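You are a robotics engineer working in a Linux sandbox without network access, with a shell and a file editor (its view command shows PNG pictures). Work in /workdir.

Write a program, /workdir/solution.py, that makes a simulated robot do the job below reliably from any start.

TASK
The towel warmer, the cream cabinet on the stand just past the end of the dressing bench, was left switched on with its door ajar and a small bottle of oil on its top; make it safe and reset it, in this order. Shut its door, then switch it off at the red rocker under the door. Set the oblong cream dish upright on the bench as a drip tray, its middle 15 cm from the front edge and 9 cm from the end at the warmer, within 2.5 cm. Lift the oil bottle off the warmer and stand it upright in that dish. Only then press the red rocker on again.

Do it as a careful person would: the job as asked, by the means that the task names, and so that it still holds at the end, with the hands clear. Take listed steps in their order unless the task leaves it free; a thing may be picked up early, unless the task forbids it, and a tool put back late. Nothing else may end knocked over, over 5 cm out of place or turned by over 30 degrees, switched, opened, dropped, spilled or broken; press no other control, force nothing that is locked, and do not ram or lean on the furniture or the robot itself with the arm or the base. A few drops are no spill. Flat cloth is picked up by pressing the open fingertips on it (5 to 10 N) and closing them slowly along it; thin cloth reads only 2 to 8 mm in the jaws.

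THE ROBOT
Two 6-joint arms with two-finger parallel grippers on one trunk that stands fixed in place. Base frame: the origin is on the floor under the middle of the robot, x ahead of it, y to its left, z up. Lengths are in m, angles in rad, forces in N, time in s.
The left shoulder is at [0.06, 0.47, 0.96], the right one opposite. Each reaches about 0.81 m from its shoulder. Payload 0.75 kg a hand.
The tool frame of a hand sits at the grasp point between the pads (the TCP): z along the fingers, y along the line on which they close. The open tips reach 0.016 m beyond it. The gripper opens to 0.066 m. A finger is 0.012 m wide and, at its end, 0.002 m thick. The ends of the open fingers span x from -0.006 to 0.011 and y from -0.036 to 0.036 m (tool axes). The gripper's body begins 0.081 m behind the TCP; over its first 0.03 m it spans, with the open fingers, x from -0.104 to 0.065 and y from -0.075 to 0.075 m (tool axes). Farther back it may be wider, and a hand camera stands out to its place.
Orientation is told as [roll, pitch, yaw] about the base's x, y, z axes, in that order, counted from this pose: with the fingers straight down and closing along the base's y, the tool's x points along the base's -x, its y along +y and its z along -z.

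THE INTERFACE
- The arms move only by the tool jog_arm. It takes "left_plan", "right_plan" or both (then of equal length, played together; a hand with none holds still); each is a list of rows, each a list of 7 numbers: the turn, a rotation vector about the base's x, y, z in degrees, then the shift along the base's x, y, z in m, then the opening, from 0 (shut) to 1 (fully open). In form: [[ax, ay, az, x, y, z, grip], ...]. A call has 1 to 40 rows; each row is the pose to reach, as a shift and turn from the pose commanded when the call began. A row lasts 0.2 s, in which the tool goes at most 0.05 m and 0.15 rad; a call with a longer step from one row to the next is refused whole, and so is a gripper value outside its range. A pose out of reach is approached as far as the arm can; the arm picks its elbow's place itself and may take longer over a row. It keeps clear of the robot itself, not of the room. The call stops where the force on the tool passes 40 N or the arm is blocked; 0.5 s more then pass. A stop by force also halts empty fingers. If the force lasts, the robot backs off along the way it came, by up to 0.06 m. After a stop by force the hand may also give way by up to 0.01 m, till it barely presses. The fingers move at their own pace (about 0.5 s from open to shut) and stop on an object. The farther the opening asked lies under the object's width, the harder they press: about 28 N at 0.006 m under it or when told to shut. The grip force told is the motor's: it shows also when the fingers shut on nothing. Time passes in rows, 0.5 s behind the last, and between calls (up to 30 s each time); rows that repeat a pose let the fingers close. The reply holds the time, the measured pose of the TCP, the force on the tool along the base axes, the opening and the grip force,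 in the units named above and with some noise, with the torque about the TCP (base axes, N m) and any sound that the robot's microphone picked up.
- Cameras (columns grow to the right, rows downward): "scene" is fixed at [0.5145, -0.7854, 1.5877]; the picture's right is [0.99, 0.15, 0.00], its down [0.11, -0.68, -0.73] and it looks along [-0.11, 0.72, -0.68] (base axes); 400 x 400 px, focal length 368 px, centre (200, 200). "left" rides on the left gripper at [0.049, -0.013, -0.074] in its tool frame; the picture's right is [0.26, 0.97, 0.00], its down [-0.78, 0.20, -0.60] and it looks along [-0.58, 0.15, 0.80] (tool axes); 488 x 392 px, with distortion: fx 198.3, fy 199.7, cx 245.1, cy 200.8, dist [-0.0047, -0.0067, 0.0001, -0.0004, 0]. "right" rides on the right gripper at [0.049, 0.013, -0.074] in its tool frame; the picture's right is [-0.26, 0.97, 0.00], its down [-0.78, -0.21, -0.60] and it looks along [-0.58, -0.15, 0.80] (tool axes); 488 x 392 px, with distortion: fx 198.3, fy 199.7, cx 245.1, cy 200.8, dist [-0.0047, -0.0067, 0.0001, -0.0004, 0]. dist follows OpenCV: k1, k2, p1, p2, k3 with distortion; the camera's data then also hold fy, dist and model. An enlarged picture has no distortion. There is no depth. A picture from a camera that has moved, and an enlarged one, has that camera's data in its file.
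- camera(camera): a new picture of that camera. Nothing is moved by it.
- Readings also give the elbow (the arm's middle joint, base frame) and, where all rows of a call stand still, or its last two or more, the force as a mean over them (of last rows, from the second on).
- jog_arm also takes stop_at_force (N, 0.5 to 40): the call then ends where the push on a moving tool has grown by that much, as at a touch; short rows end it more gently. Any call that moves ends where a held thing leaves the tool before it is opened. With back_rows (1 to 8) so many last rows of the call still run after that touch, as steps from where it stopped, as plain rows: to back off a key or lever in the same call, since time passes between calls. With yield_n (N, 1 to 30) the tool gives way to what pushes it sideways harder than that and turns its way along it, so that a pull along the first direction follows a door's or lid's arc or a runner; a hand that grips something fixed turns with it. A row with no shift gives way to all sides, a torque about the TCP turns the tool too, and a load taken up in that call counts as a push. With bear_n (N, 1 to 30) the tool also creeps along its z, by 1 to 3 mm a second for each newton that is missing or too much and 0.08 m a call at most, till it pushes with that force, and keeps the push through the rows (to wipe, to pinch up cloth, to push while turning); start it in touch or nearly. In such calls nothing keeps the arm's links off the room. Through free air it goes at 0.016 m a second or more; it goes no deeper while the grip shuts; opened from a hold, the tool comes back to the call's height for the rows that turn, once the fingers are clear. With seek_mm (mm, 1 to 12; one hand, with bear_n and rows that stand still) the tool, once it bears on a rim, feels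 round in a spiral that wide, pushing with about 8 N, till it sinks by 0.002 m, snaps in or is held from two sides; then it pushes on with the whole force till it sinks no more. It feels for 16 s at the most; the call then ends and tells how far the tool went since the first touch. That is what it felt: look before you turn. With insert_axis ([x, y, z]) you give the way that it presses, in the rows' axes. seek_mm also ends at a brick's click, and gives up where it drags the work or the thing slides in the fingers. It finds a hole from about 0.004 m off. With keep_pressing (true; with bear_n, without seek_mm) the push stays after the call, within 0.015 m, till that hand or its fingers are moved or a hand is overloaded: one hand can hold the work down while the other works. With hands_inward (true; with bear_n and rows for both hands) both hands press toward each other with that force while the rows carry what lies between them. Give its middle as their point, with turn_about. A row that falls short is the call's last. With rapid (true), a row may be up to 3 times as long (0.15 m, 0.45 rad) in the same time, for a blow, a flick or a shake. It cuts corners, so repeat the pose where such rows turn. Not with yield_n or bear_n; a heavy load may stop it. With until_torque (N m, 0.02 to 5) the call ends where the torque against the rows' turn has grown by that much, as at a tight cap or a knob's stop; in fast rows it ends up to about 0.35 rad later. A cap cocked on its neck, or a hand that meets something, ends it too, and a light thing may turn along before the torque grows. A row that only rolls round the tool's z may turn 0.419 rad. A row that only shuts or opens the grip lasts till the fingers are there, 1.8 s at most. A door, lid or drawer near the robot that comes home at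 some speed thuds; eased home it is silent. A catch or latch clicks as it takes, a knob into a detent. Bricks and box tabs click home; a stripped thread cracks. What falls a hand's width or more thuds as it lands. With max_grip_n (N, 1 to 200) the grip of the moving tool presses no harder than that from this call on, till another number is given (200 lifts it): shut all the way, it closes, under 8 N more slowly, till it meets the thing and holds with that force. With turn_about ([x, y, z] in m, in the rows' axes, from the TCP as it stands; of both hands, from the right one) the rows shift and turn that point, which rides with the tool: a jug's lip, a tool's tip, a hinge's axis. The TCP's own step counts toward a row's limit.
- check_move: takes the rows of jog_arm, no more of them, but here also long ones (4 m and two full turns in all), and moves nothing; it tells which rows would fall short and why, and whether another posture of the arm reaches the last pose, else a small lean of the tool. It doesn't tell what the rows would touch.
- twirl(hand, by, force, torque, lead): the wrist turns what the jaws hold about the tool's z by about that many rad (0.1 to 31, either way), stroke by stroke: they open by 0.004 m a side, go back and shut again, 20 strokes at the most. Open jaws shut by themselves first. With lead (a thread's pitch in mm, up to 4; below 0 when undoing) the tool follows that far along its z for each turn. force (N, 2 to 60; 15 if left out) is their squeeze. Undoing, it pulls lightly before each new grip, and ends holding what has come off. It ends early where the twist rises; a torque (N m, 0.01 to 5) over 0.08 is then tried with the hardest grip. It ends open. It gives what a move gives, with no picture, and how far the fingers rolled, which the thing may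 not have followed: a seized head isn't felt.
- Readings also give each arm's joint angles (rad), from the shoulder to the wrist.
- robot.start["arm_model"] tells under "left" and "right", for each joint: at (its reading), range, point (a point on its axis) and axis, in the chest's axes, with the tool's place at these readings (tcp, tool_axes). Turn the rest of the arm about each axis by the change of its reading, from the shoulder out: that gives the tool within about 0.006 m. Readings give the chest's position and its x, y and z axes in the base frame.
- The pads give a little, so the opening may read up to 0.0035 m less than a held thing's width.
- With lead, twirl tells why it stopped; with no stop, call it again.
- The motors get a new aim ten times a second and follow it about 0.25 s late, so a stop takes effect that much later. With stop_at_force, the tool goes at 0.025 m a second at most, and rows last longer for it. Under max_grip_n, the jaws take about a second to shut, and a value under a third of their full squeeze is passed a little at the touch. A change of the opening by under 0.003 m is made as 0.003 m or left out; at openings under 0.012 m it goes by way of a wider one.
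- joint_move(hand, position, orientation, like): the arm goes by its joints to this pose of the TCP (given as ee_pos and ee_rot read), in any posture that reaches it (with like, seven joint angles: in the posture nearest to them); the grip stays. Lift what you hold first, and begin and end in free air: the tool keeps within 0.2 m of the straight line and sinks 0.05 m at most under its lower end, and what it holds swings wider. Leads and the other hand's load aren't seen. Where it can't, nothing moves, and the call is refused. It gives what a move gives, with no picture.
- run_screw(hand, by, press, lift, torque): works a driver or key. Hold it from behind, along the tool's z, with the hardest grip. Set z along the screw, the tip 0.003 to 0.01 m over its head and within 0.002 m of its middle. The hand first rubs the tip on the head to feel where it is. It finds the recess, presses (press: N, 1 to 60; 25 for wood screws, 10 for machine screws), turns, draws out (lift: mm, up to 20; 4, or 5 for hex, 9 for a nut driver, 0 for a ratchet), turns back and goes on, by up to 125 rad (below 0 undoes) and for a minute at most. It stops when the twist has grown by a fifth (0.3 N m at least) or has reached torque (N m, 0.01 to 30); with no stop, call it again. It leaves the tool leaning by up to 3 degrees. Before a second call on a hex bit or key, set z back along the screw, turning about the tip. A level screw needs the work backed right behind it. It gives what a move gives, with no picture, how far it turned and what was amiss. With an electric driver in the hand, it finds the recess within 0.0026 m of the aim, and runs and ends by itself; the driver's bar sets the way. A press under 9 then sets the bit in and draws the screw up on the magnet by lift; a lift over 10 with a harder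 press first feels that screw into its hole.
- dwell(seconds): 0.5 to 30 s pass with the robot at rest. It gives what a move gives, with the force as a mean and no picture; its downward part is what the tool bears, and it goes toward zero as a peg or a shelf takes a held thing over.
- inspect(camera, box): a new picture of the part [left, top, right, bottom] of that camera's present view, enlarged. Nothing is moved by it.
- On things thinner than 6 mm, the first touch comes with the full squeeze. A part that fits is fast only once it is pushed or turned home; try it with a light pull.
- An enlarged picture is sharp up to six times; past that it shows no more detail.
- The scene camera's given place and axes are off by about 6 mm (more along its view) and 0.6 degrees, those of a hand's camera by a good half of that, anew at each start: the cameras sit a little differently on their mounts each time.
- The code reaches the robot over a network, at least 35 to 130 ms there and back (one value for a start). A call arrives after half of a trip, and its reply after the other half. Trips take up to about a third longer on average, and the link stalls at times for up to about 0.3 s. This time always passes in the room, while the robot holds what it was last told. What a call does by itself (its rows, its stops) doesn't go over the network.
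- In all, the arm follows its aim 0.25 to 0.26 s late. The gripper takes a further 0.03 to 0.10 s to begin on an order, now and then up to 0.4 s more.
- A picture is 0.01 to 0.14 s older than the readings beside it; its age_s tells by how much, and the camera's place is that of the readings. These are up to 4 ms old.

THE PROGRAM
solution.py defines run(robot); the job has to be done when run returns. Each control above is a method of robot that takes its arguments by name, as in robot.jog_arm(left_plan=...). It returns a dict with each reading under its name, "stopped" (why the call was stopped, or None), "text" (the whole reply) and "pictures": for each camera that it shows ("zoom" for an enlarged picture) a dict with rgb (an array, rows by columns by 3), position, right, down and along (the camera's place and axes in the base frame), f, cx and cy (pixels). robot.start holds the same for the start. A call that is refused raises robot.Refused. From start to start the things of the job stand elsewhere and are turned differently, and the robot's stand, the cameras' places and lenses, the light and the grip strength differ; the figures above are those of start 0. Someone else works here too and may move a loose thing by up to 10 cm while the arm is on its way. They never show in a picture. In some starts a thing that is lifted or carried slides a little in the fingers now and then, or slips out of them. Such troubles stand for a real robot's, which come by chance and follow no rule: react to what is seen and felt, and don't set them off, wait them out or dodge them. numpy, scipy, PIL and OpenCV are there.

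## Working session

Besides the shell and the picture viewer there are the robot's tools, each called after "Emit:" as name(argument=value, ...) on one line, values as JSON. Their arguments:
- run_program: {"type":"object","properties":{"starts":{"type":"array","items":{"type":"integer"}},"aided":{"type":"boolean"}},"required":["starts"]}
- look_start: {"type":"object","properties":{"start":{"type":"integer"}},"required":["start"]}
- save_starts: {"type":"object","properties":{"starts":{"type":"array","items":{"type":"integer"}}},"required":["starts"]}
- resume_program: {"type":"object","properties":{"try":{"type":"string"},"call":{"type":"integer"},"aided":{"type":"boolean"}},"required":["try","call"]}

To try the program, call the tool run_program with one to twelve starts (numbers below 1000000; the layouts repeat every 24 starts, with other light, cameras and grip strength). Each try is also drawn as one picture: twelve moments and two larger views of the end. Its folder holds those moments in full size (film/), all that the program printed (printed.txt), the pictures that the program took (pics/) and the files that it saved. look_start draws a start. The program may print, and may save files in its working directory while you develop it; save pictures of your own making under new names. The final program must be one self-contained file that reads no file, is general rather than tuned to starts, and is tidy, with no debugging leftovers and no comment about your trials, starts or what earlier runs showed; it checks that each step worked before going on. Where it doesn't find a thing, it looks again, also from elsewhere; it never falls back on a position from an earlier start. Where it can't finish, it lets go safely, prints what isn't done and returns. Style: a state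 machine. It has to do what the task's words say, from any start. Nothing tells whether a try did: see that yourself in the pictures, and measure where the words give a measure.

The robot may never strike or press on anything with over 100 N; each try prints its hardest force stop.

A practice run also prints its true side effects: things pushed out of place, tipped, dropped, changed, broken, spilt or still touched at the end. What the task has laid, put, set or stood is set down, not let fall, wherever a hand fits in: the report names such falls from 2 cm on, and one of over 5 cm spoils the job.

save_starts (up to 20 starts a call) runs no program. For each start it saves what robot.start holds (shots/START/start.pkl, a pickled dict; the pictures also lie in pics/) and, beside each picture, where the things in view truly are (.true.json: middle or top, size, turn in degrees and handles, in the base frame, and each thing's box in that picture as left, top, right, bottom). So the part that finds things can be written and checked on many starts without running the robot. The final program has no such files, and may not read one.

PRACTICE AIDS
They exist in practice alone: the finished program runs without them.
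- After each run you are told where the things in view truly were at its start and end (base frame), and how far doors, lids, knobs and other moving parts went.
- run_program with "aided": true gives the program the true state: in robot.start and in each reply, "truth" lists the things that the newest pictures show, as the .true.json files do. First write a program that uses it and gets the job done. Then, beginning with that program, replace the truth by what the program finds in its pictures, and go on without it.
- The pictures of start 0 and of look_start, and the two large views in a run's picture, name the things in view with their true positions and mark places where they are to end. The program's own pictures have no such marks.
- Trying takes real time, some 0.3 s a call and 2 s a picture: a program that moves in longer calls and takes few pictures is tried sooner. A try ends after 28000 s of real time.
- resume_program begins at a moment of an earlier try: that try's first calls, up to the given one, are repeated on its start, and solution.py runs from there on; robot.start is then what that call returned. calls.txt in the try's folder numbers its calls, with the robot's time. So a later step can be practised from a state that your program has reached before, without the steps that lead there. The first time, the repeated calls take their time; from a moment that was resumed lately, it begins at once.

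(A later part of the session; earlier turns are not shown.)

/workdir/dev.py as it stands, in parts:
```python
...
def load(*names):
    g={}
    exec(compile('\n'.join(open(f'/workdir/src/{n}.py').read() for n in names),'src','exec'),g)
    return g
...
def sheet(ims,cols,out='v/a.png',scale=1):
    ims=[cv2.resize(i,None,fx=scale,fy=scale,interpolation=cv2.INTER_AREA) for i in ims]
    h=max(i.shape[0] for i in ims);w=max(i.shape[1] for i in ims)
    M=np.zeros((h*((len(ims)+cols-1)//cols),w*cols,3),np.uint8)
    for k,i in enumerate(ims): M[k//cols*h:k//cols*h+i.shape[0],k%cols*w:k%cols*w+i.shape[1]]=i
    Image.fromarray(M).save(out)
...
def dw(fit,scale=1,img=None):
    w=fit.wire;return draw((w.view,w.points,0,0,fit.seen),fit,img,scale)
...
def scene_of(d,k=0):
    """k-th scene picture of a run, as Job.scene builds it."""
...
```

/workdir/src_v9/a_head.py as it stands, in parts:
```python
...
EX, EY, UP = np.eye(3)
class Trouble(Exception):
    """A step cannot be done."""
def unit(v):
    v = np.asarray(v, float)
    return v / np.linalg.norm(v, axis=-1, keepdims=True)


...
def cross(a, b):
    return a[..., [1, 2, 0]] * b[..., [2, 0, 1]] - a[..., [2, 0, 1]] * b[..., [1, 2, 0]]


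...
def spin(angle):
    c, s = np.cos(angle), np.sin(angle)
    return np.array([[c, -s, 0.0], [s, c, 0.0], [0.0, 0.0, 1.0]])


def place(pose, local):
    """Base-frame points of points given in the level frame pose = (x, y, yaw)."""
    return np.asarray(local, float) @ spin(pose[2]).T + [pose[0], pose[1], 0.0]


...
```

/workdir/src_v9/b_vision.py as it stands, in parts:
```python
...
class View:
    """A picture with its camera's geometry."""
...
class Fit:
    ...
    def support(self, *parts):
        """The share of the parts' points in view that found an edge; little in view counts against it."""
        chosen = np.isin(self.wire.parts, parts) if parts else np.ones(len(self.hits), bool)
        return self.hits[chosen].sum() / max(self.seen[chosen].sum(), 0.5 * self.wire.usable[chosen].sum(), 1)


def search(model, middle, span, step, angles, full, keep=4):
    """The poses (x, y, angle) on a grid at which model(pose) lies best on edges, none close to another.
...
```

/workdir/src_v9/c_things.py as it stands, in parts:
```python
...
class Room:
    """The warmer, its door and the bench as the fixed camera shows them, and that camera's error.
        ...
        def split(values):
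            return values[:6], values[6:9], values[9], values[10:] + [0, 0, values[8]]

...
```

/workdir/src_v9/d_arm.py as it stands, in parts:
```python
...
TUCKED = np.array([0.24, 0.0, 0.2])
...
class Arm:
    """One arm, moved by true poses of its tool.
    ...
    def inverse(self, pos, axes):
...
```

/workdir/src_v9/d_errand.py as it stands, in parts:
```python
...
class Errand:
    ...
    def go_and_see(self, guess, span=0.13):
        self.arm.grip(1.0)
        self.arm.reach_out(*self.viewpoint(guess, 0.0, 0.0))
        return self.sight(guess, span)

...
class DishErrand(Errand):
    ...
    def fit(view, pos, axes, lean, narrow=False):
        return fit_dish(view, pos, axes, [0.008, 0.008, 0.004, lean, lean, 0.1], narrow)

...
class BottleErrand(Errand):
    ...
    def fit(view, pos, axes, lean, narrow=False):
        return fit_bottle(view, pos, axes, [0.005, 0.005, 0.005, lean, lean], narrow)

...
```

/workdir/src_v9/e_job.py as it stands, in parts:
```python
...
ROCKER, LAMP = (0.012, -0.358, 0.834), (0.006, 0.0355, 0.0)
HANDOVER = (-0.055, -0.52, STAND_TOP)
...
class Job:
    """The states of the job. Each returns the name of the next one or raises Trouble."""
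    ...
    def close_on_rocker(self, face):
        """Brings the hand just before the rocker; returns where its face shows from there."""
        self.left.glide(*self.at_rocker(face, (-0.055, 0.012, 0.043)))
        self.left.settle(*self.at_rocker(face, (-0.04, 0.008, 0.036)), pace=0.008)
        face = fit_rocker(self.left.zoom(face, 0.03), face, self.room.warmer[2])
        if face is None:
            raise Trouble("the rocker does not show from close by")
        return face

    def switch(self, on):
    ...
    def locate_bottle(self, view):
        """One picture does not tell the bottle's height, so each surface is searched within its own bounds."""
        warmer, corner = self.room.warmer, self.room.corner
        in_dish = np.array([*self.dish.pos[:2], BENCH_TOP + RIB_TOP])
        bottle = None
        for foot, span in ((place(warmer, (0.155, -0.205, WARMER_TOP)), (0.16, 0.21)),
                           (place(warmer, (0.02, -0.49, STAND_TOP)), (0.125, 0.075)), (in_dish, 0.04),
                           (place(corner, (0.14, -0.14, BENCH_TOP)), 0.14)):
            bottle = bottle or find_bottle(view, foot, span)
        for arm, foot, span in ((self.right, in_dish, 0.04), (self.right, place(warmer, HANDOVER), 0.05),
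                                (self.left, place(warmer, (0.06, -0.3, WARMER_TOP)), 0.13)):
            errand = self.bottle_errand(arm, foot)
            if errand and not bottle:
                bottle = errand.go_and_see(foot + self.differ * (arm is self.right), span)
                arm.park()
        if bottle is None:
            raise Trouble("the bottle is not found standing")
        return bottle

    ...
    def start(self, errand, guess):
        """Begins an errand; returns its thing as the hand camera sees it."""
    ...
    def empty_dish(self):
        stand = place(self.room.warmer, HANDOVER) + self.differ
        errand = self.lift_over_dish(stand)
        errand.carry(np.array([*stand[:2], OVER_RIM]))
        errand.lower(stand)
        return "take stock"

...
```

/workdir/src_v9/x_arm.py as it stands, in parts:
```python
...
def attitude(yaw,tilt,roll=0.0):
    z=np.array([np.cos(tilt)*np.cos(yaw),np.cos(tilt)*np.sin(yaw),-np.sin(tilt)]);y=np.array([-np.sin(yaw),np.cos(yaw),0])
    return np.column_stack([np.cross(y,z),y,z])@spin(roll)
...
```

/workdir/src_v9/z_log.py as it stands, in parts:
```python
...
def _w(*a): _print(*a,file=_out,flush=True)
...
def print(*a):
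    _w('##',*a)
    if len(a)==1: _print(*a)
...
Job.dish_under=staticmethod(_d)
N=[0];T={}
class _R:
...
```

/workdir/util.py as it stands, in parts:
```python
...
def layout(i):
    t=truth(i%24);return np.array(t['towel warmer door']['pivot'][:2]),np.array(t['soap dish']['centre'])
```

Emit:
run_program(starts=[140,141,142,143,144,145,146,147,148,149,150,151])

```text
start 140: the program ran to its end; ended at 262 s after 240 calls; force stops 0; side effects: none; picture: runs/040_start140/film.png
truly, at the start (base frame, m): towel warmer door middle [0.538, 0.293, 0.999], turned to 25.0 degrees (shut 0.0, open 110.0); soap dish middle [0.693, -0.356, 0.862], turned 180.0 degrees; dressing bench top top [0.89, -0.86, 0.85], turned -180.0 degrees; oil dropper bottle middle [0.68, 0.19, 1.18], turned 180.0 degrees
truly, at the end (base frame, m): towel warmer door middle [0.627, 0.279, 0.999], turned to 0.0 degrees (shut 0.0, open 110.0); towel warmer switch middle [0.628, 0.13, 0.834], turned to 7.0 degrees (shut -7.0, open 7.0); soap dish middle [0.647, -0.186, 0.862], turned 180.0 degrees; oil dropper bottle middle [0.646, -0.188, 0.899], turned 134.0 degrees
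truly, parts that move: towel warmer door turns from 0 (shut) to 110 (open) degrees: 25 at the start, 0 to 25 on the way, 0 at the end; towel warmer switch turns from -7 (shut) to 7 (open) degrees: 7 at the start, -7 to 7 on the way, 7 at the end; bench top left drawer slides from 0 (shut) to 430 (open) mm: 0 at the start, 0 to 0 on the way, 0 at the end
done

start 141: the program ran to its end; ended at 466 s after 332 calls; force stops 0; side effects: none; picture: runs/040_start141/film.png
truly, at the start (base frame, m): towel warmer door middle [0.538, 0.343, 0.999], turned to 25.0 degrees (shut 0.0, open 110.0); soap dish middle [0.57, -0.28, 0.862], turned 180.0 degrees; dressing bench top top [0.89, -0.81, 0.85], turned -180.0 degrees; oil dropper bottle middle [0.68, 0.24, 1.18], turned 180.0 degrees; lid middle [0.68, 0.24, 1.214], turned -180.0 degrees
truly, at the end (base frame, m): towel warmer door middle [0.627, 0.329, 0.999], turned to 0.0 degrees (shut 0.0, open 110.0); soap dish middle [0.646, -0.131, 0.862], turned 180.0 degrees; oil dropper bottle middle [0.543, -0.023, 0.839], turned 157.0 degrees
truly, parts that move: towel warmer door turns from 0 (shut) to 110 (open) degrees: 25 at the start, 0 to 25 on the way, 0 at the end; towel warmer switch turns from -7 (shut) to 7 (open) degrees: 7 at the start, -7 to 7 on the way, -7 at the end; bench top left drawer slides from 0 (shut) to 430 (open) mm: 0 at the start, 0 to 0 on the way, 0 at the end
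take stock: the bottle is not found standing
take stock: the bottle is not found standing
take stock: the bottle is not found standing
take stock: the bottle is not found standing
not done: stand the bottle, switch on

start 142: the program ran to its end; ended at 262 s after 237 calls; force stops 0; side effects: none; picture: runs/040_start142/film.png
truly, at the start (base frame, m): towel warmer door middle [0.438, 0.343, 0.999], turned to 25.0 degrees (shut 0.0, open 110.0); soap dish middle [0.592, -0.252, 0.862], turned 180.0 degrees; dressing bench top top [0.79, -0.81, 0.85], turned -180.0 degrees; oil dropper bottle middle [0.58, 0.24, 1.18], turned 180.0 degrees; lid middle [0.58, 0.24, 1.214], turned -180.0 degrees
truly, at the end (base frame, m): towel warmer door middle [0.527, 0.329, 0.999], turned to 0.0 degrees (shut 0.0, open 110.0); towel warmer switch middle [0.528, 0.18, 0.834], turned to 7.0 degrees (shut -7.0, open 7.0); soap dish middle [0.554, -0.136, 0.862], turned 180.0 degrees; oil dropper bottle middle [0.555, -0.135, 0.899], turned 141.0 degrees
truly, parts that move: towel warmer door turns from 0 (shut) to 110 (open) degrees: 25 at the start, 0 to 25 on the way, 0 at the end; towel warmer switch turns from -7 (shut) to 7 (open) degrees: 7 at the start, -7 to 7 on the way, 7 at the end; bench top left drawer slides from 0 (shut) to 430 (open) mm: 0 at the start, 0 to 0 on the way, 0 at the end
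done

start 143: the program ran to its end; ended at 263 s after 233 calls; force stops 0; side effects: none; picture: runs/040_start143/film.png
truly, at the start (base frame, m): towel warmer door middle [0.438, 0.343, 0.999], turned to 25.0 degrees (shut 0.0, open 110.0); soap dish middle [0.574, -0.204, 0.862], turned 180.0 degrees; dressing bench top top [0.79, -0.81, 0.85], turned -180.0 degrees; oil dropper bottle middle [0.58, 0.24, 1.18], turned 180.0 degrees; lid middle [0.58, 0.24, 1.214], turned -180.0 degrees
truly, at the end (base frame, m): towel warmer door middle [0.527, 0.329, 0.999], turned to 0.0 degrees (shut 0.0, open 110.0); towel warmer switch middle [0.528, 0.18, 0.834], turned to 7.0 degrees (shut -7.0, open 7.0); soap dish middle [0.552, -0.135, 0.862], turned 180.0 degrees; oil dropper bottle middle [0.553, -0.137, 0.899], turned 139.0 degrees
truly, parts that move: towel warmer door turns from 0 (shut) to 110 (open) degrees: 25 at the start, 0 to 25 on the way, 0 at the end; towel warmer switch turns from -7 (shut) to 7 (open) degrees: 7 at the start, -7 to 7 on the way, 7 at the end; bench top left drawer slides from 0 (shut) to 430 (open) mm: 0 at the start, 0 to 0 on the way, 0 at the end
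done

start 144: the program ran to its end; ended at 305 s after 277 calls; force stops 0; side effects: none; picture: runs/040_start144/film.png
truly, at the start (base frame, m): towel warmer door middle [0.488, 0.293, 0.999], turned to 25.0 degrees (shut 0.0, open 110.0); soap dish middle [0.593, -0.429, 0.862], turned 180.0 degrees; oil dropper bottle middle [0.63, 0.19, 1.18], turned 180.0 degrees; lid middle [0.63, 0.19, 1.214], turned -180.0 degrees
truly, at the end (base frame, m): towel warmer door middle [0.577, 0.279, 0.999], turned to 0.0 degrees (shut 0.0, open 110.0); towel warmer switch middle [0.578, 0.13, 0.834], turned to 7.0 degrees (shut -7.0, open 7.0); soap dish middle [0.61, -0.186, 0.862], turned 179.0 degrees; oil dropper bottle middle [0.608, -0.187, 0.899], turned 127.0 degrees
truly, parts that move: towel warmer door turns from 0 (shut) to 110 (open) degrees: 25 at the start, 0 to 25 on the way, 0 at the end; towel warmer switch turns from -7 (shut) to 7 (open) degrees: 7 at the start, -7 to 7 on the way, 7 at the end; bench top left drawer slides from 0 (shut) to 430 (open) mm: 0 at the start, 0 to 0 on the way, 0 at the end
set the dish: the right arm was stopped in row 6 (right hand): the held thing left the tool; the commanded pose is now the measured one
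take stock: the dish has left the fingers
done

start 145: the program ran to its end; ended at 382 s after 321 calls; force stops 0; side effects: none; picture: runs/040_start145/film.png
truly, at the start (base frame, m): towel warmer door middle [0.388, 0.293, 0.999], turned to 25.0 degrees (shut 0.0, open 110.0); soap dish middle [0.468, -0.259, 0.862], turned 180.0 degrees; dressing bench top top [0.74, -0.86, 0.85], turned -180.0 degrees; oil dropper bottle middle [0.53, 0.19, 1.18], turned 180.0 degrees; lid middle [0.53, 0.19, 1.214], turned -180.0 degrees; rubber duck middle [0.629, -0.51, 0.888], turned -140.0 degrees
truly, at the end (base frame, m): towel warmer door middle [0.477, 0.279, 0.999], turned to 0.0 degrees (shut 0.0, open 110.0); towel warmer switch middle [0.478, 0.13, 0.834], turned to 7.0 degrees (shut -7.0, open 7.0); soap dish middle [0.498, -0.171, 0.862], turned 180.0 degrees; dressing bench top top [0.74, -0.86, 0.85], turned -180.0 degrees; oil dropper bottle middle [0.499, -0.17, 0.899], turned 140.0 degrees
truly, parts that move: towel warmer door turns from 0 (shut) to 110 (open) degrees: 25 at the start, 0 to 25 on the way, 0 at the end; towel warmer switch turns from -7 (shut) to 7 (open) degrees: 7 at the start, -7 to 7 on the way, 7 at the end; bench top left drawer slides from 0 (shut) to 430 (open) mm: 0 at the start, 0 to 0 on the way, 0 at the end
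survey: the warmer and the bench are not made out
done

start 146: the program ran to its end; ended at 271 s after 240 calls; force stops 0; side effects: none; picture: runs/040_start146/film.png
truly, at the start (base frame, m): towel warmer door middle [0.488, 0.293, 0.999], turned to 25.0 degrees (shut 0.0, open 110.0); soap dish middle [0.537, -0.203, 0.862], turned 180.0 degrees; dressing bench top top [0.84, -0.86, 0.85], turned -180.0 degrees; oil dropper bottle middle [0.63, 0.19, 1.18], turned 180.0 degrees; lid middle [0.63, 0.19, 1.214], turned -180.0 degrees
truly, at the end (base frame, m): towel warmer door middle [0.577, 0.279, 0.999], turned to 0.0 degrees (shut 0.0, open 110.0); towel warmer switch middle [0.578, 0.13, 0.834], turned to 7.0 degrees (shut -7.0, open 7.0); soap dish middle [0.597, -0.179, 0.862], turned -180.0 degrees; oil dropper bottle middle [0.597, -0.18, 0.899], turned 143.0 degrees
truly, parts that move: towel warmer door turns from 0 (shut) to 110 (open) degrees: 25 at the start, 0 to 25 on the way, 0 at the end; towel warmer switch turns from -7 (shut) to 7 (open) degrees: 7 at the start, -7 to 7 on the way, 7 at the end; bench top left drawer slides from 0 (shut) to 430 (open) mm: 0 at the start, 0 to 0 on the way, 0 at the end
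done

start 147: the program ran to its end; ended at 275 s after 234 calls; force stops 0; side effects: none; picture: runs/040_start147/film.png
truly, at the start (base frame, m): towel warmer door middle [0.388, 0.293, 0.999], turned to 25.0 degrees (shut 0.0, open 110.0); soap dish middle [0.417, -0.188, 0.862], turned 180.0 degrees; oil dropper bottle middle [0.53, 0.19, 1.18], turned 180.0 degrees; lid middle [0.53, 0.19, 1.214], turned -180.0 degrees
truly, at the end (base frame, m): towel warmer door middle [0.477, 0.279, 0.999], turned to 0.0 degrees (shut 0.0, open 110.0); towel warmer switch middle [0.478, 0.13, 0.834], turned to 7.0 degrees (shut -7.0, open 7.0); soap dish middle [0.505, -0.185, 0.862], turned 179.0 degrees; oil dropper bottle middle [0.506, -0.186, 0.899], turned 138.0 degrees
truly, parts that move: towel warmer door turns from 0 (shut) to 110 (open) degrees: 25 at the start, 0 to 25 on the way, 0 at the end; towel warmer switch turns from -7 (shut) to 7 (open) degrees: 7 at the start, -7 to 7 on the way, 7 at the end; bench top left drawer slides from 0 (shut) to 430 (open) mm: 0 at the start, 0 to 0 on the way, 0 at the end
done

start 148: the program ran to its end; ended at 267 s after 239 calls; force stops 0; side effects: none; picture: runs/040_start148/film.png
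truly, at the start (base frame, m): towel warmer door middle [0.438, 0.443, 0.999], turned to 25.0 degrees (shut 0.0, open 110.0); soap dish middle [0.482, -0.242, 0.862], turned 180.0 degrees; dressing bench top top [0.79, -0.71, 0.85], turned -180.0 degrees; oil dropper bottle middle [0.58, 0.34, 1.18], turned 180.0 degrees; lid middle [0.58, 0.34, 1.214], turned -180.0 degrees
truly, at the end (base frame, m): towel warmer door middle [0.527, 0.429, 0.999], turned to 0.0 degrees (shut 0.0, open 110.0); towel warmer switch middle [0.528, 0.28, 0.834], turned to 7.0 degrees (shut -7.0, open 7.0); soap dish middle [0.556, -0.035, 0.862], turned -180.0 degrees; oil dropper bottle middle [0.555, -0.038, 0.899], turned 135.0 degrees
truly, parts that move: towel warmer door turns from 0 (shut) to 110 (open) degrees: 25 at the start, -0 to 25 on the way, 0 at the end; towel warmer switch turns from -7 (shut) to 7 (open) degrees: 7 at the start, -7 to 7 on the way, 7 at the end; bench top left drawer slides from 0 (shut) to 430 (open) mm: 0 at the start, 0 to 0 on the way, 0 at the end
done

start 149: the program ran to its end; ended at 252 s after 233 calls; force stops 0; side effects: none; picture: runs/040_start149/film.png
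truly, at the start (base frame, m): towel warmer door middle [0.438, 0.443, 0.999], turned to 25.0 degrees (shut 0.0, open 110.0); soap dish middle [0.602, -0.167, 0.862], turned 180.0 degrees; dressing bench top top [0.79, -0.71, 0.85], turned -180.0 degrees; oil dropper bottle middle [0.58, 0.34, 1.18], turned 180.0 degrees; lid middle [0.58, 0.34, 1.214], turned -180.0 degrees
truly, at the end (base frame, m): towel warmer door middle [0.527, 0.429, 0.999], turned to 0.0 degrees (shut 0.0, open 110.0); towel warmer switch middle [0.528, 0.28, 0.834], turned to 7.0 degrees (shut -7.0, open 7.0); soap dish middle [0.555, -0.033, 0.862], turned 180.0 degrees; oil dropper bottle middle [0.556, -0.034, 0.899], turned 138.0 degrees
truly, parts that move: towel warmer door turns from 0 (shut) to 110 (open) degrees: 25 at the start, 0 to 25 on the way, 0 at the end; towel warmer switch turns from -7 (shut) to 7 (open) degrees: 7 at the start, -7 to 7 on the way, 7 at the end; bench top left drawer slides from 0 (shut) to 430 (open) mm: 0 at the start, 0 to 0 on the way, 0 at the end
done

start 150: the program ran to its end; ended at 277 s after 262 calls; force stops 0; side effects: none; picture: runs/040_start150/film.png
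truly, at the start (base frame, m): towel warmer door middle [0.538, 0.343, 0.999], turned to 25.0 degrees (shut 0.0, open 110.0); soap dish middle [0.558, -0.358, 0.862], turned 180.0 degrees; dressing bench top top [0.89, -0.81, 0.85], turned -180.0 degrees; oil dropper bottle middle [0.68, 0.24, 1.18], turned 180.0 degrees; lid middle [0.68, 0.24, 1.214], turned -180.0 degrees
truly, at the end (base frame, m): towel warmer door middle [0.627, 0.329, 0.999], turned to 0.0 degrees (shut 0.0, open 110.0); towel warmer switch middle [0.628, 0.18, 0.834], turned to 7.0 degrees (shut -7.0, open 7.0); soap dish middle [0.652, -0.129, 0.862], turned -180.0 degrees; oil dropper bottle middle [0.65, -0.131, 0.899], turned 137.0 degrees
truly, parts that move: towel warmer door turns from 0 (shut) to 110 (open) degrees: 25 at the start, 0 to 25 on the way, 0 at the end; towel warmer switch turns from -7 (shut) to 7 (open) degrees: 7 at the start, -7 to 7 on the way, 7 at the end; bench top left drawer slides from 0 (shut) to 430 (open) mm: 0 at the start, 0 to 0 on the way, 0 at the end
done

start 151: the program ran to its end; ended at 279 s after 238 calls; force stops 0; side effects: none; picture: runs/040_start151/film.png
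truly, at the start (base frame, m): towel warmer door middle [0.438, 0.443, 0.999], turned to 25.0 degrees (shut 0.0, open 110.0); soap dish middle [0.622, -0.184, 0.862], turned 180.0 degrees; dressing bench top top [0.79, -0.71, 0.85], turned -180.0 degrees; oil dropper bottle middle [0.58, 0.34, 1.18], turned 180.0 degrees; lid middle [0.58, 0.34, 1.214], turned -180.0 degrees
truly, at the end (base frame, m): towel warmer door middle [0.527, 0.429, 0.999], turned to 0.0 degrees (shut 0.0, open 110.0); towel warmer switch middle [0.528, 0.28, 0.834], turned to 7.0 degrees (shut -7.0, open 7.0); soap dish middle [0.554, -0.037, 0.862], turned -179.0 degrees; oil dropper bottle middle [0.554, -0.038, 0.899], turned 137.0 degrees
truly, parts that move: towel warmer door turns from 0 (shut) to 110 (open) degrees: 25 at the start, 0 to 25 on the way, 0 at the end; towel warmer switch turns from -7 (shut) to 7 (open) degrees: 7 at the start, -7 to 7 on the way, 7 at the end; bench top left drawer slides from 0 (shut) to 430 (open) mm: 0 at the start, 0 to 0 on the way, 0 at the end
done
```

```bash
cd /workdir; python - <<'E'
from t_v import *
ims=[]
for d,ks in (('runs/040_start141',(0,)),('runs/040_start145',(0,1))):
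  for k in ks:
    v=View(scene_of(d,k));r=Room(v);piv=layout(int(d.split('start')[1]))[0]
    print(d,k,(r.warmer[:2]-piv)*1e3,np.degrees(r.door).round(1),(r.corner[:2]-piv-[-0.1125,-0.58])*1e3,{p:round(float(r.fit.support(p)),2) for p in('trunk','cabinet','door','front','end')},r.nudge.round(4))
    ims.append(dw(r.fit))
ims.insert(1,scene_of('runs/040_start141',4)['rgb'])
sheet(ims,2,scale=0.8)
E
```

```text
runs/040_start141 0 [ -9.6593 -31.1509] 24.3 [ -0.1836 -18.9099] {'trunk': 0.36, 'cabinet': 0.82, 'door': 0.93, 'front': 1.0, 'end': 1.0} [ 0.0038 -0.0009  0.0071 -0.0109  0.0081 -0.0012]
runs/040_start145 0 [ -9.1891 -30.0923] 24.3 [ 1.5231 -4.9987] {'trunk': 0.67, 'cabinet': 0.79, 'door': 0.76, 'front': 0.63, 'end': 0.3} [ 0.0012 -0.0015 -0.0006  0.002   0.0062  0.0022]
runs/040_start145 1 [-10.1447 -32.1407] 24.2 [2.0979 1.4785] {'trunk': 0.75, 'cabinet': 0.73, 'door': 0.75, 'front': 0.77, 'end': 0.87} [ 0.0014 -0.0017 -0.0007  0.0016  0.0065  0.0022]
```

View /workdir/v/a.png

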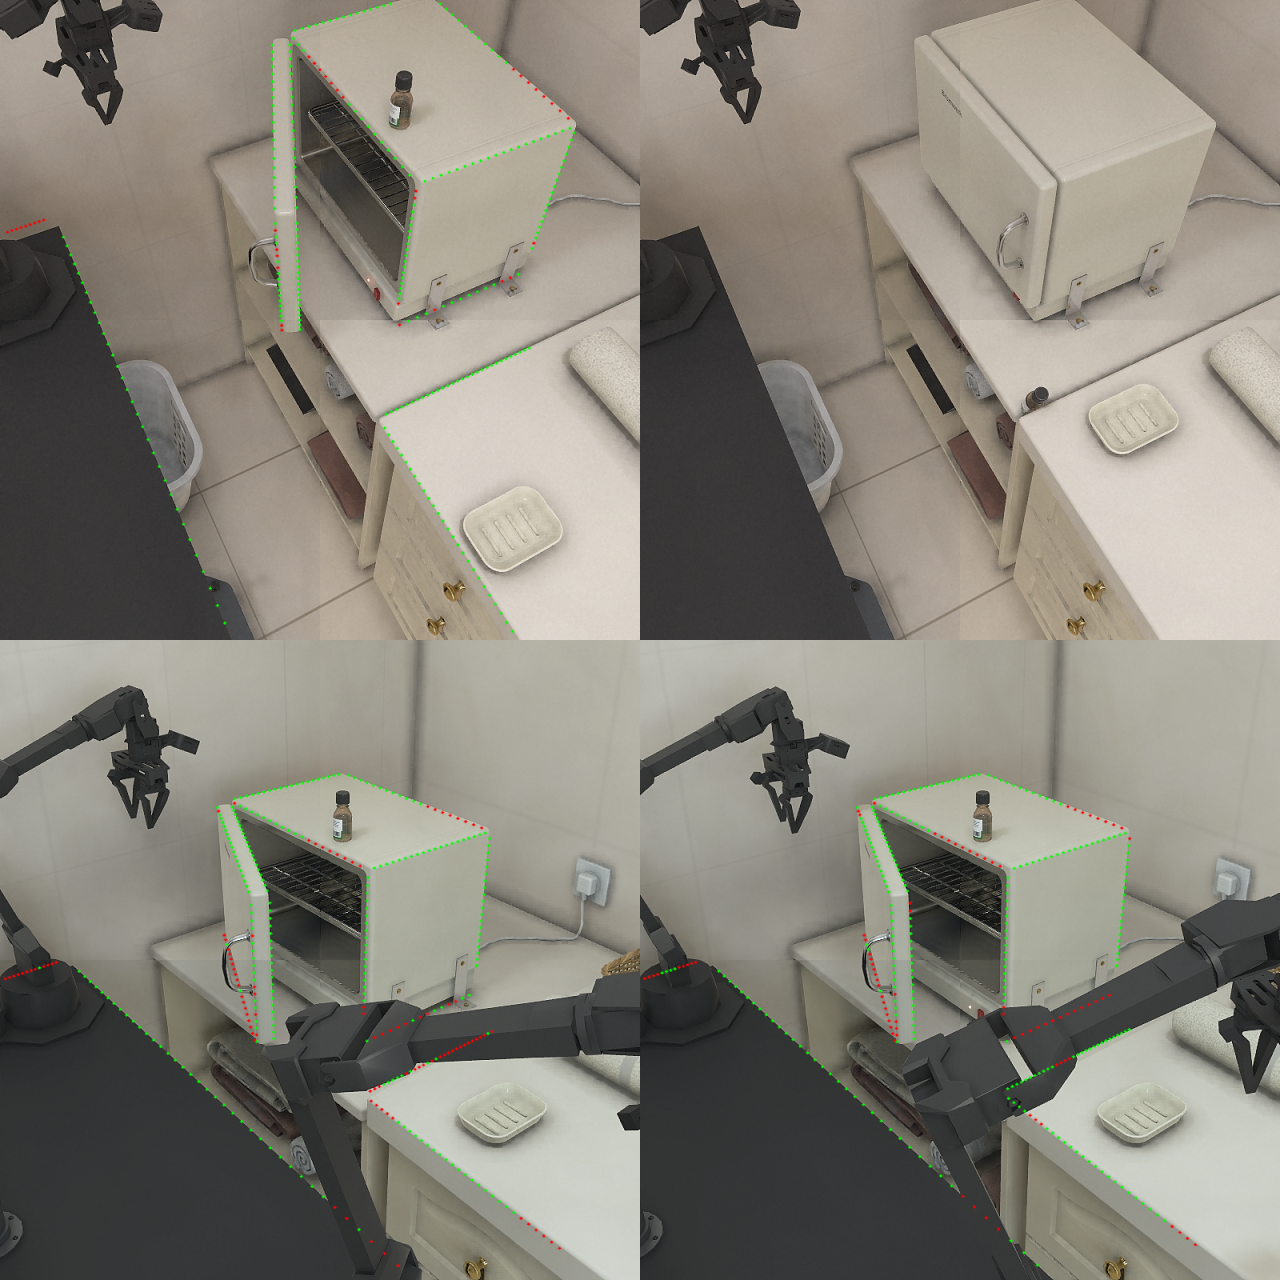

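```bash
cd /workdir; cat > t_park.py <<'E'
from t_v import *
import re
cams={}
for f in sorted(glob.glob('runs/*/pics/000_scene.json'))+glob.glob('shots/*/pics/000_scene.json'):
    cams[int(re.search(r'(?:start|shots/)(\d+)',f).group(1))]=np.array(json.load(open(f))['position'])
class R: start=start(1000)
a=Arm(R,'right',0)
def body(b):
    p=a.shoulder+spin(b)@TUCKED;q=a.inverse(p,attitude(b,np.pi/2)) if abs(b)<3 else None
    el=a.shoulder+0.3058*spin(b)@[np.sin(q[1]),0,np.cos(q[1])];wr=p+0.2*UP
    return np.vstack([np.linspace(a.shoulder,el,10),np.linspace(el,wr,10),np.linspace(wr,p,8),[p+0.09*UP-0.09*spin(b)[:,0]]]),np.r_[[.025]*10,[.04]*10,[.05]*5,[.035]*3,.03]
for b in (-0.4,-1.1,-1.4,-1.6,-1.8,-2.0,-2.3,-2.6):
    P,r=body(b);O=[]
    for s,c in cams.items():
        piv=np.r_[layout(s)[0],0]
        T=piv+np.array([[-0.1125+x,-0.58,.85] for x in np.linspace(0,.3,7)]+[[-0.1125,-0.58-y,.85] for y in np.linspace(.05,.35,4)]+[[0.04,-0.67,.87],[-0.055,-0.52,.85],[0.03,-0.41,.82],[.15,-.41,.82]])
        T=np.vstack([T,layout(s)[1]]);d=unit(T-c);v=P-c
        dist=np.linalg.norm(cross(d[:,None],v[None]),axis=-1);O.append((dist<r).any(1))
    O=np.array(O);print(b,len(O),'any',O.any(1).sum(),'many',(O.sum(1)>4).sum(),'end',(O[:,:7].sum(1)>2).sum(),'goal',O[:,11].sum(),'handover',O[:,12].sum(),'dish',O[:,-1].sum())
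print(cams[145])
E
python t_park.py
```

```text
-0.4 220 any 7 many 1 end 1 goal 0 handover 1 dish 0
-1.1 220 any 1 many 1 end 1 goal 1 handover 1 dish 0
-1.4 220 any 1 many 1 end 1 goal 1 handover 1 dish 0
-1.6 220 any 1 many 1 end 1 goal 1 handover 1 dish 1
-1.8 220 any 1 many 1 end 1 goal 1 handover 1 dish 1
-2.0 220 any 1 many 1 end 1 goal 1 handover 1 dish 1
-2.3 220 any 1 many 1 end 1 goal 0 handover 1 dish 0
-2.6 220 any 1 many 1 end 1 goal 0 handover 1 dish 0
[-0.3618 -0.8982  1.6895]
```

```bash
cd /workdir; python - <<'E'
p='src/e_job.py';t=open(p).read()
def rep(a,b):
    global t
    assert t.count(a)==1,a
    t=t.replace(a,b)
rep('''        """Brings the hand just before the rocker; returns where its face shows from there."""
''','''        """Brings the hand just before the rocker; returns where its face shows from there.

        That also tells the warmer's place better than the distant fixed camera does.
        """
''')
rep('''            raise Trouble("the rocker does not show from close by")
''','''            raise Trouble("the rocker does not show from close by")
        self.room.warmer[:2] += (face - place(self.room.warmer, ROCKER))[:2]
''')
rep('''((self.right, in_dish, 0.04), (self.right, place(warmer, HANDOVER), 0.05),''','''((self.right, in_dish + self.differ, 0.04), (self.right, place(warmer, HANDOVER), 0.05),''')
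rep('''errand.go_and_see(foot + self.differ * (arm is self.right), span)''','''errand.go_and_see(foot, span)''')
rep('''stand = place(self.room.warmer, HANDOVER) + self.differ''','''stand = place(self.room.warmer, HANDOVER)''')
open(p,'w').write(t)
p='src/z_log.py';t=open(p).read()
rep('''N=[0];T={}''','''_cr=Job.close_on_rocker
def _c(self,face):
    w=self.room.warmer.copy();r=_cr(self,face);_w('warmer',*w,*self.room.warmer[:2]);return r
Job.close_on_rocker=_c
N=[0];T={}''')
open(p,'w').write(t)
E
awk 'length>120' src/[a-e]_*.py; ./mkd.sh; cat > t_wm.py <<'E'
from util import *
import sys,re
for d in sorted(glob.glob(f'runs/{sys.argv[1]}_*')):
    t=open(d+'/log.txt').read();W=np.array([l.split()[1:] for l in t.split('\n') if l.startswith('warmer')],float);piv=layout(int(d.split('start')[1]))[0]
    b=[eval(x) for x in re.findall(r'truth bottle (\[.*?\])',t.split('===== stand_bottle')[0])]
    print(d[5:],'scene',((W[0,:2]-piv)*1e3).round(),'hand',((W[:,3:]-piv)*1e3).round().tolist(),'handover',((np.array(b[-1][:2])-piv-[-.055,-.52])*1e3).round() if b else '')
E
```

```text
(no output)
```

Emit:
run_program(starts=[141,145,1025,49,66,1038], aided=true)

```text
start 141: the program ran to its end; ended at 274 s after 237 calls; force stops 0; side effects: none; picture: runs/041_start141/film.png
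truly, at the start (base frame, m): towel warmer door middle [0.538, 0.343, 0.999], turned to 25.0 degrees (shut 0.0, open 110.0); soap dish middle [0.57, -0.28, 0.862], turned 180.0 degrees; dressing bench top top [0.89, -0.81, 0.85], turned -180.0 degrees; oil dropper bottle middle [0.68, 0.24, 1.18], turned 180.0 degrees; lid middle [0.68, 0.24, 1.214], turned -180.0 degrees
truly, at the end (base frame, m): towel warmer door middle [0.627, 0.329, 0.999], turned to 0.0 degrees (shut 0.0, open 110.0); towel warmer switch middle [0.628, 0.18, 0.834], turned to 7.0 degrees (shut -7.0, open 7.0); soap dish middle [0.647, -0.134, 0.862], turned -180.0 degrees; oil dropper bottle middle [0.646, -0.134, 0.899], turned 145.0 degrees
truly, parts that move: towel warmer door turns from 0 (shut) to 110 (open) degrees: 25 at the start, 0 to 25 on the way, 0 at the end; towel warmer switch turns from -7 (shut) to 7 (open) degrees: 7 at the start, -7 to 7 on the way, 7 at the end; bench top left drawer slides from 0 (shut) to 430 (open) mm: 0 at the start, 0 to 0 on the way, 0 at the end
done

start 145: the program ran to its end; ended at 346 s after 278 calls; force stops 0; side effects: none; picture: runs/041_start145/film.png
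truly, at the start (base frame, m): towel warmer door middle [0.388, 0.293, 0.999], turned to 25.0 degrees (shut 0.0, open 110.0); soap dish middle [0.468, -0.259, 0.862], turned 180.0 degrees; dressing bench top top [0.74, -0.86, 0.85], turned -180.0 degrees; oil dropper bottle middle [0.53, 0.19, 1.18], turned 180.0 degrees; lid middle [0.53, 0.19, 1.214], turned -180.0 degrees; rubber duck middle [0.629, -0.51, 0.888], turned -140.0 degrees
truly, at the end (base frame, m): towel warmer door middle [0.477, 0.279, 0.999], turned to 0.0 degrees (shut 0.0, open 110.0); towel warmer switch middle [0.478, 0.13, 0.834], turned to 7.0 degrees (shut -7.0, open 7.0); soap dish middle [0.498, -0.169, 0.862], turned -180.0 degrees; dressing bench top top [0.74, -0.86, 0.85], turned -180.0 degrees; oil dropper bottle middle [0.5, -0.17, 0.899], turned 140.0 degrees
truly, parts that move: towel warmer door turns from 0 (shut) to 110 (open) degrees: 25 at the start, 0 to 25 on the way, 0 at the end; towel warmer switch turns from -7 (shut) to 7 (open) degrees: 7 at the start, -7 to 7 on the way, 7 at the end; bench top left drawer slides from 0 (shut) to 430 (open) mm: 0 at the start, 0 to 0 on the way, 0 at the end
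survey: the warmer and the bench are not made out
done

start 1025: the program ran to its end; ended at 271 s after 237 calls; force stops 0; side effects: none; picture: runs/041_start1025/film.png
truly, at the start (base frame, m): towel warmer door middle [0.538, 0.343, 0.999], turned to 25.0 degrees (shut 0.0, open 110.0); towel warmer switch middle [0.628, 0.18, 0.834], turned to 7.0 degrees (shut -7.0, open 7.0); soap dish middle [0.591, -0.193, 0.862], turned 180.0 degrees; dressing bench top top [0.89, -0.81, 0.85], turned -180.0 degrees; oil dropper bottle middle [0.68, 0.24, 1.18], turned 180.0 degrees; lid middle [0.68, 0.24, 1.214], turned -180.0 degrees
truly, at the end (base frame, m): towel warmer door middle [0.627, 0.329, 0.999], turned to 0.0 degrees (shut 0.0, open 110.0); towel warmer switch middle [0.628, 0.18, 0.834], turned to 7.0 degrees (shut -7.0, open 7.0); soap dish middle [0.652, -0.135, 0.862], turned 179.0 degrees; oil dropper bottle middle [0.653, -0.137, 0.899], turned 141.0 degrees
truly, parts that move: towel warmer door turns from 0 (shut) to 110 (open) degrees: 25 at the start, 0 to 25 on the way, 0 at the end; towel warmer switch turns from -7 (shut) to 7 (open) degrees: 7 at the start, -7 to 7 on the way, 7 at the end; bench top left drawer slides from 0 (shut) to 430 (open) mm: 0 at the start, 0 to 0 on the way, 0 at the end
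done

start 49: the program ran to its end; ended at 257 s after 235 calls; force stops 0; side effects: none; picture: runs/041_start49/film.png
truly, at the start (base frame, m): towel warmer door middle [0.388, 0.293, 0.999], turned to 25.0 degrees (shut 0.0, open 110.0); soap dish middle [0.468, -0.259, 0.862], turned 180.0 degrees; dressing bench top top [0.74, -0.86, 0.85], turned -180.0 degrees; oil dropper bottle middle [0.53, 0.19, 1.18], turned 180.0 degrees; lid middle [0.53, 0.19, 1.214], turned -180.0 degrees; rubber duck middle [0.629, -0.51, 0.888], turned -140.0 degrees
truly, at the end (base frame, m): towel warmer door middle [0.477, 0.279, 0.999], turned to 0.0 degrees (shut 0.0, open 110.0); towel warmer switch middle [0.478, 0.13, 0.834], turned to 7.0 degrees (shut -7.0, open 7.0); soap dish middle [0.506, -0.184, 0.862], turned -179.0 degrees; oil dropper bottle middle [0.507, -0.183, 0.899], turned 138.0 degrees
truly, parts that move: towel warmer door turns from 0 (shut) to 110 (open) degrees: 25 at the start, 0 to 25 on the way, 0 at the end; towel warmer switch turns from -7 (shut) to 7 (open) degrees: 7 at the start, -7 to 7 on the way, 7 at the end; bench top left drawer slides from 0 (shut) to 430 (open) mm: 0 at the start, 0 to 0 on the way, 0 at the end
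done

start 66: the program ran to its end; ended at 299 s after 249 calls; force stops 0; side effects: none; picture: runs/041_start66/film.png
truly, at the start (base frame, m): towel warmer door middle [0.438, 0.343, 0.999], turned to 25.0 degrees (shut 0.0, open 110.0); soap dish middle [0.564, -0.249, 0.862], turned 180.0 degrees; dressing bench top top [0.79, -0.81, 0.85], turned -180.0 degrees; oil dropper bottle middle [0.58, 0.24, 1.18], turned 180.0 degrees; lid middle [0.58, 0.24, 1.214], turned -180.0 degrees
truly, at the end (base frame, m): towel warmer door middle [0.527, 0.329, 0.999], turned to 0.0 degrees (shut 0.0, open 110.0); towel warmer switch middle [0.528, 0.18, 0.834], turned to 7.0 degrees (shut -7.0, open 7.0); soap dish middle [0.548, -0.135, 0.862], turned -179.0 degrees; oil dropper bottle middle [0.549, -0.136, 0.899], turned 139.0 degrees
truly, parts that move: towel warmer door turns from 0 (shut) to 110 (open) degrees: 25 at the start, 0 to 25 on the way, 0 at the end; towel warmer switch turns from -7 (shut) to 7 (open) degrees: 7 at the start, -7 to 7 on the way, 7 at the end; bench top left drawer slides from 0 (shut) to 430 (open) mm: 0 at the start, 0 to 0 on the way, 0 at the end
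done

start 1038: the program ran to its end; ended at 297 s after 264 calls; force stops 0; side effects: none; picture: runs/041_start1038/film.png
truly, at the start (base frame, m): towel warmer door middle [0.538, 0.343, 0.999], turned to 25.0 degrees (shut 0.0, open 110.0); soap dish middle [0.558, -0.358, 0.862], turned 180.0 degrees; dressing bench top top [0.89, -0.81, 0.85], turned -180.0 degrees; oil dropper bottle middle [0.68, 0.24, 1.18], turned 180.0 degrees; lid middle [0.68, 0.24, 1.214], turned -180.0 degrees
truly, at the end (base frame, m): towel warmer door middle [0.627, 0.329, 0.999], turned to 0.0 degrees (shut 0.0, open 110.0); towel warmer switch middle [0.628, 0.18, 0.834], turned to 7.0 degrees (shut -7.0, open 7.0); soap dish middle [0.651, -0.131, 0.862], turned -180.0 degrees; oil dropper bottle middle [0.651, -0.134, 0.899], turned 140.0 degrees
truly, parts that move: towel warmer door turns from 0 (shut) to 110 (open) degrees: 25 at the start, 0 to 25 on the way, 0 at the end; towel warmer switch turns from -7 (shut) to 7 (open) degrees: 7 at the start, -7 to 7 on the way, 7 at the end; bench top left drawer slides from 0 (shut) to 430 (open) mm: 0 at the start, 0 to 0 on the way, 0 at the end
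done
```

```bash
cd /workdir && cat mk.sh && ls src && python t_wm.py 041 2>&1 | tail -20
```

```text
#!/bin/bash
cd /workdir/src; cat $(for n in "$@"; do echo $n.py; done) > ../solution.py
a_head.py
b_vision.py
c_loose.py
c_things.py
d_arm.py
d_errand.py
e_job.py
old_vision.py
x_arm.py
x_exp.py
x_run.py
z_blind.py
z_log.py
z_over.py
041_start1025 scene [-5. -9.] hand [[1.0, -7.0], [1.0, -8.0], [0.0, -8.0], [1.0, -8.0]] handover [-4. -1.]
041_start1038 scene [ -0. -12.] hand [[-7.0, -1.0], [-8.0, -1.0], [-8.0, -0.0], [-7.0, 0.0]] handover [-5. -2.]
041_start141 scene [-10. -31.] hand [[4.0, 1.0], [3.0, 1.0], [1.0, -3.0], [2.0, -3.0]] handover [-3.  1.]
041_start145 scene [-10. -33.] hand [[-4.0, -2.0], [-4.0, -3.0], [-6.0, -5.0], [-4.0, -4.0]] handover [1. 1.]
041_start49 scene [ 0. -9.] hand [[-8.0, 2.0], [-9.0, 1.0], [-8.0, 2.0], [-7.0, 2.0]] handover [-3. -1.]
041_start66 scene [-14.  -7.] hand [[-7.0, 3.0], [-8.0, 3.0], [-8.0, 2.0], [-8.0, 3.0]] handover [1. 4.]
```

```bash
cd /workdir && ./mk.sh a_head b_vision c_things c_loose d_arm d_errand e_job && wc solution.py && awk 'length>120' solution.py | head && grep -n "print(" solution.py && python -c "import solution" && sed -n 1,140p solution.py
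```

```text
 1487  8494 71609 solution.py
1484:            print(f"{state}: {trouble}")
1487:    print("not done: " + ", ".join(missing) if missing else "done")
"""Make a towel warmer safe and reset it.

A state machine shuts the door, switches the warmer off, sets the dish at its place on the
bench, stands the oil bottle in the dish and switches the warmer on again. The fixed camera
finds the furniture and checks every step; the hand cameras guide the last centimetres.
"""
import collections
import copy
import itertools

import cv2
import numpy as np
from scipy.spatial.transform import Rotation

EX, EY, UP = np.eye(3)


class Trouble(Exception):
    """A step cannot be done."""


def unit(v):
    v = np.asarray(v, float)
    return v / np.linalg.norm(v, axis=-1, keepdims=True)


def apart(a, b):
    return np.linalg.norm((a - b)[:2])


def cross(a, b):
    return a[..., [1, 2, 0]] * b[..., [2, 0, 1]] - a[..., [2, 0, 1]] * b[..., [1, 2, 0]]


def turn(rotvec):
    return Rotation.from_rotvec(rotvec).as_matrix()


def rotvec(matrix):
    return Rotation.from_matrix(matrix).as_rotvec()


def spin(angle):
    c, s = np.cos(angle), np.sin(angle)
    return np.array([[c, -s, 0.0], [s, c, 0.0], [0.0, 0.0, 1.0]])


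def place(pose, local):
    """Base-frame points of points given in the level frame pose = (x, y, yaw)."""
    return np.asarray(local, float) @ spin(pose[2]).T + [pose[0], pose[1], 0.0]


def unplace(pose, points):
    return (np.asarray(points, float) - [pose[0], pose[1], 0.0]) @ spin(pose[2])


# ------------------------------------------------------------------ pictures and edge fitting

# How a picture's tones (brightness, greenness, yellowness) change from inside an outline to outside.
ANY, DARK, AMBER = np.array([[0.0, 0.0, 0.0], [1.0, 0.0, 0.0], [0.0, 1.0, 0.0]])
CREAM, RED, GLASS = np.array([[0.0, -0.6, -0.8], [0.45, 0.89, 0.0], [0.15, 1.0, 0.0]])


class View:
    """A picture with its camera's geometry."""

    def __init__(self, picture):
        self.rgb = np.asarray(picture["rgb"])
        self.pos = np.array(picture["position"], float)
        u, _, vt = np.linalg.svd(np.array([picture[k] for k in ("right", "down", "along")], float).T)
        self.axes = u @ vt
        self.focal = np.array([picture["f"], picture.get("fy", picture["f"])], float)
        self.centre = np.array([picture["cx"], picture["cy"]], float) - 0.5
        self.radial = np.array(picture.get("dist", (0.0, 0.0)), float)[:2]
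        r, g, b = cv2.split(cv2.GaussianBlur(np.log(self.rgb.astype(np.float32) + 25.0), (0, 0), 0.8))
        tints = cv2.GaussianBlur(cv2.merge([g - r, (r + g) / 2 - b]), (0, 0), 1.0)
        self.tones = np.dstack([(r + 2 * g + b) / 4, 1.5 * tints])
        self.masked = np.zeros(self.rgb.shape[:2], np.uint8)

    def posed(self, pos, axes):
        other = copy.copy(self)
        other.pos, other.axes = np.asarray(pos, float), axes
        return other

    def nudged(self, change):
        """The view with its camera shifted by change[:3] and turned by change[3:], in its own axes."""
        return self.posed(self.pos + self.axes @ change[:3], self.axes @ turn(change[3:]))

    def _bend(self, xy):
        r2 = np.minimum((xy ** 2).sum(-1, keepdims=True), 4.0)
        return 1 + r2 * (self.radial[0] + r2 * self.radial[1])

    def project(self, points):
        local = (np.asarray(points, float) - self.pos) @ self.axes
        xy = local[..., :2] / np.maximum(local[..., 2:], 1e-3)
        return xy * self._bend(xy) * self.focal + self.centre

    def rays(self, pixels):
        bent = (np.asarray(pixels, float) - self.centre) / self.focal
        xy = bent / self._bend(bent / self._bend(bent))
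        return unit(np.concatenate([xy, np.ones_like(xy[..., :1])], -1) @ self.axes.T)

    def on_plane(self, pixels, point, normal):
        rays = self.rays(pixels)
        return self.pos + rays * (np.dot(point - self.pos, normal) / (rays @ normal))[..., None]

    def scale(self, point):
        """Pixels per metre at a point."""
        return self.focal[0] / max(np.dot(point - self.pos, self.axes[:, 2]), 0.02)

    def sample(self, pixels, image):
        flat = np.ascontiguousarray(pixels.reshape(len(pixels), -1, 2), np.float32)
        out = cv2.remap(image, flat, None, cv2.INTER_LINEAR, borderMode=cv2.BORDER_REPLICATE)
        return out.reshape(pixels.shape[:-1] + image.shape[2:])

    def shows(self, pixels):
        height, width = self.rgb.shape[:2]
        inside = ((pixels >= 3) & (pixels <= [width - 4, height - 4])).all(-1)
        return inside & (self.sample(pixels, self.masked) == 0)

    def hide(self, points):
        """Leaves out what lies behind the hull of these points."""
        hull = cv2.convexHull(np.rint(np.clip(self.project(points), -1e4, 1e4)).astype(np.int32))
        patch = cv2.fillConvexPoly(np.zeros_like(self.masked), hull, 1)
        self.masked = self.masked | cv2.dilate(patch, np.ones((7, 7), np.uint8))

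    def normals(self, points, tangents):
        """Pixels of edge points, and the picture's unit normals to the right of their tangents."""
        pixels = self.project(points)
        along = self.project(points + 1e-3 * tangents) - pixels + 1e-9
        return pixels, unit(np.stack([-along[..., 1], along[..., 0]], -1))


class Wire:
    """Points on a thing's edges as one view sees them, in named parts."""

    def __init__(self, view):
        self.view = view
        self.points, self.tangents, self.tones = np.empty((3, 0, 3))
        self.usable, self.parts = np.empty(0, bool), np.empty(0, str)
```

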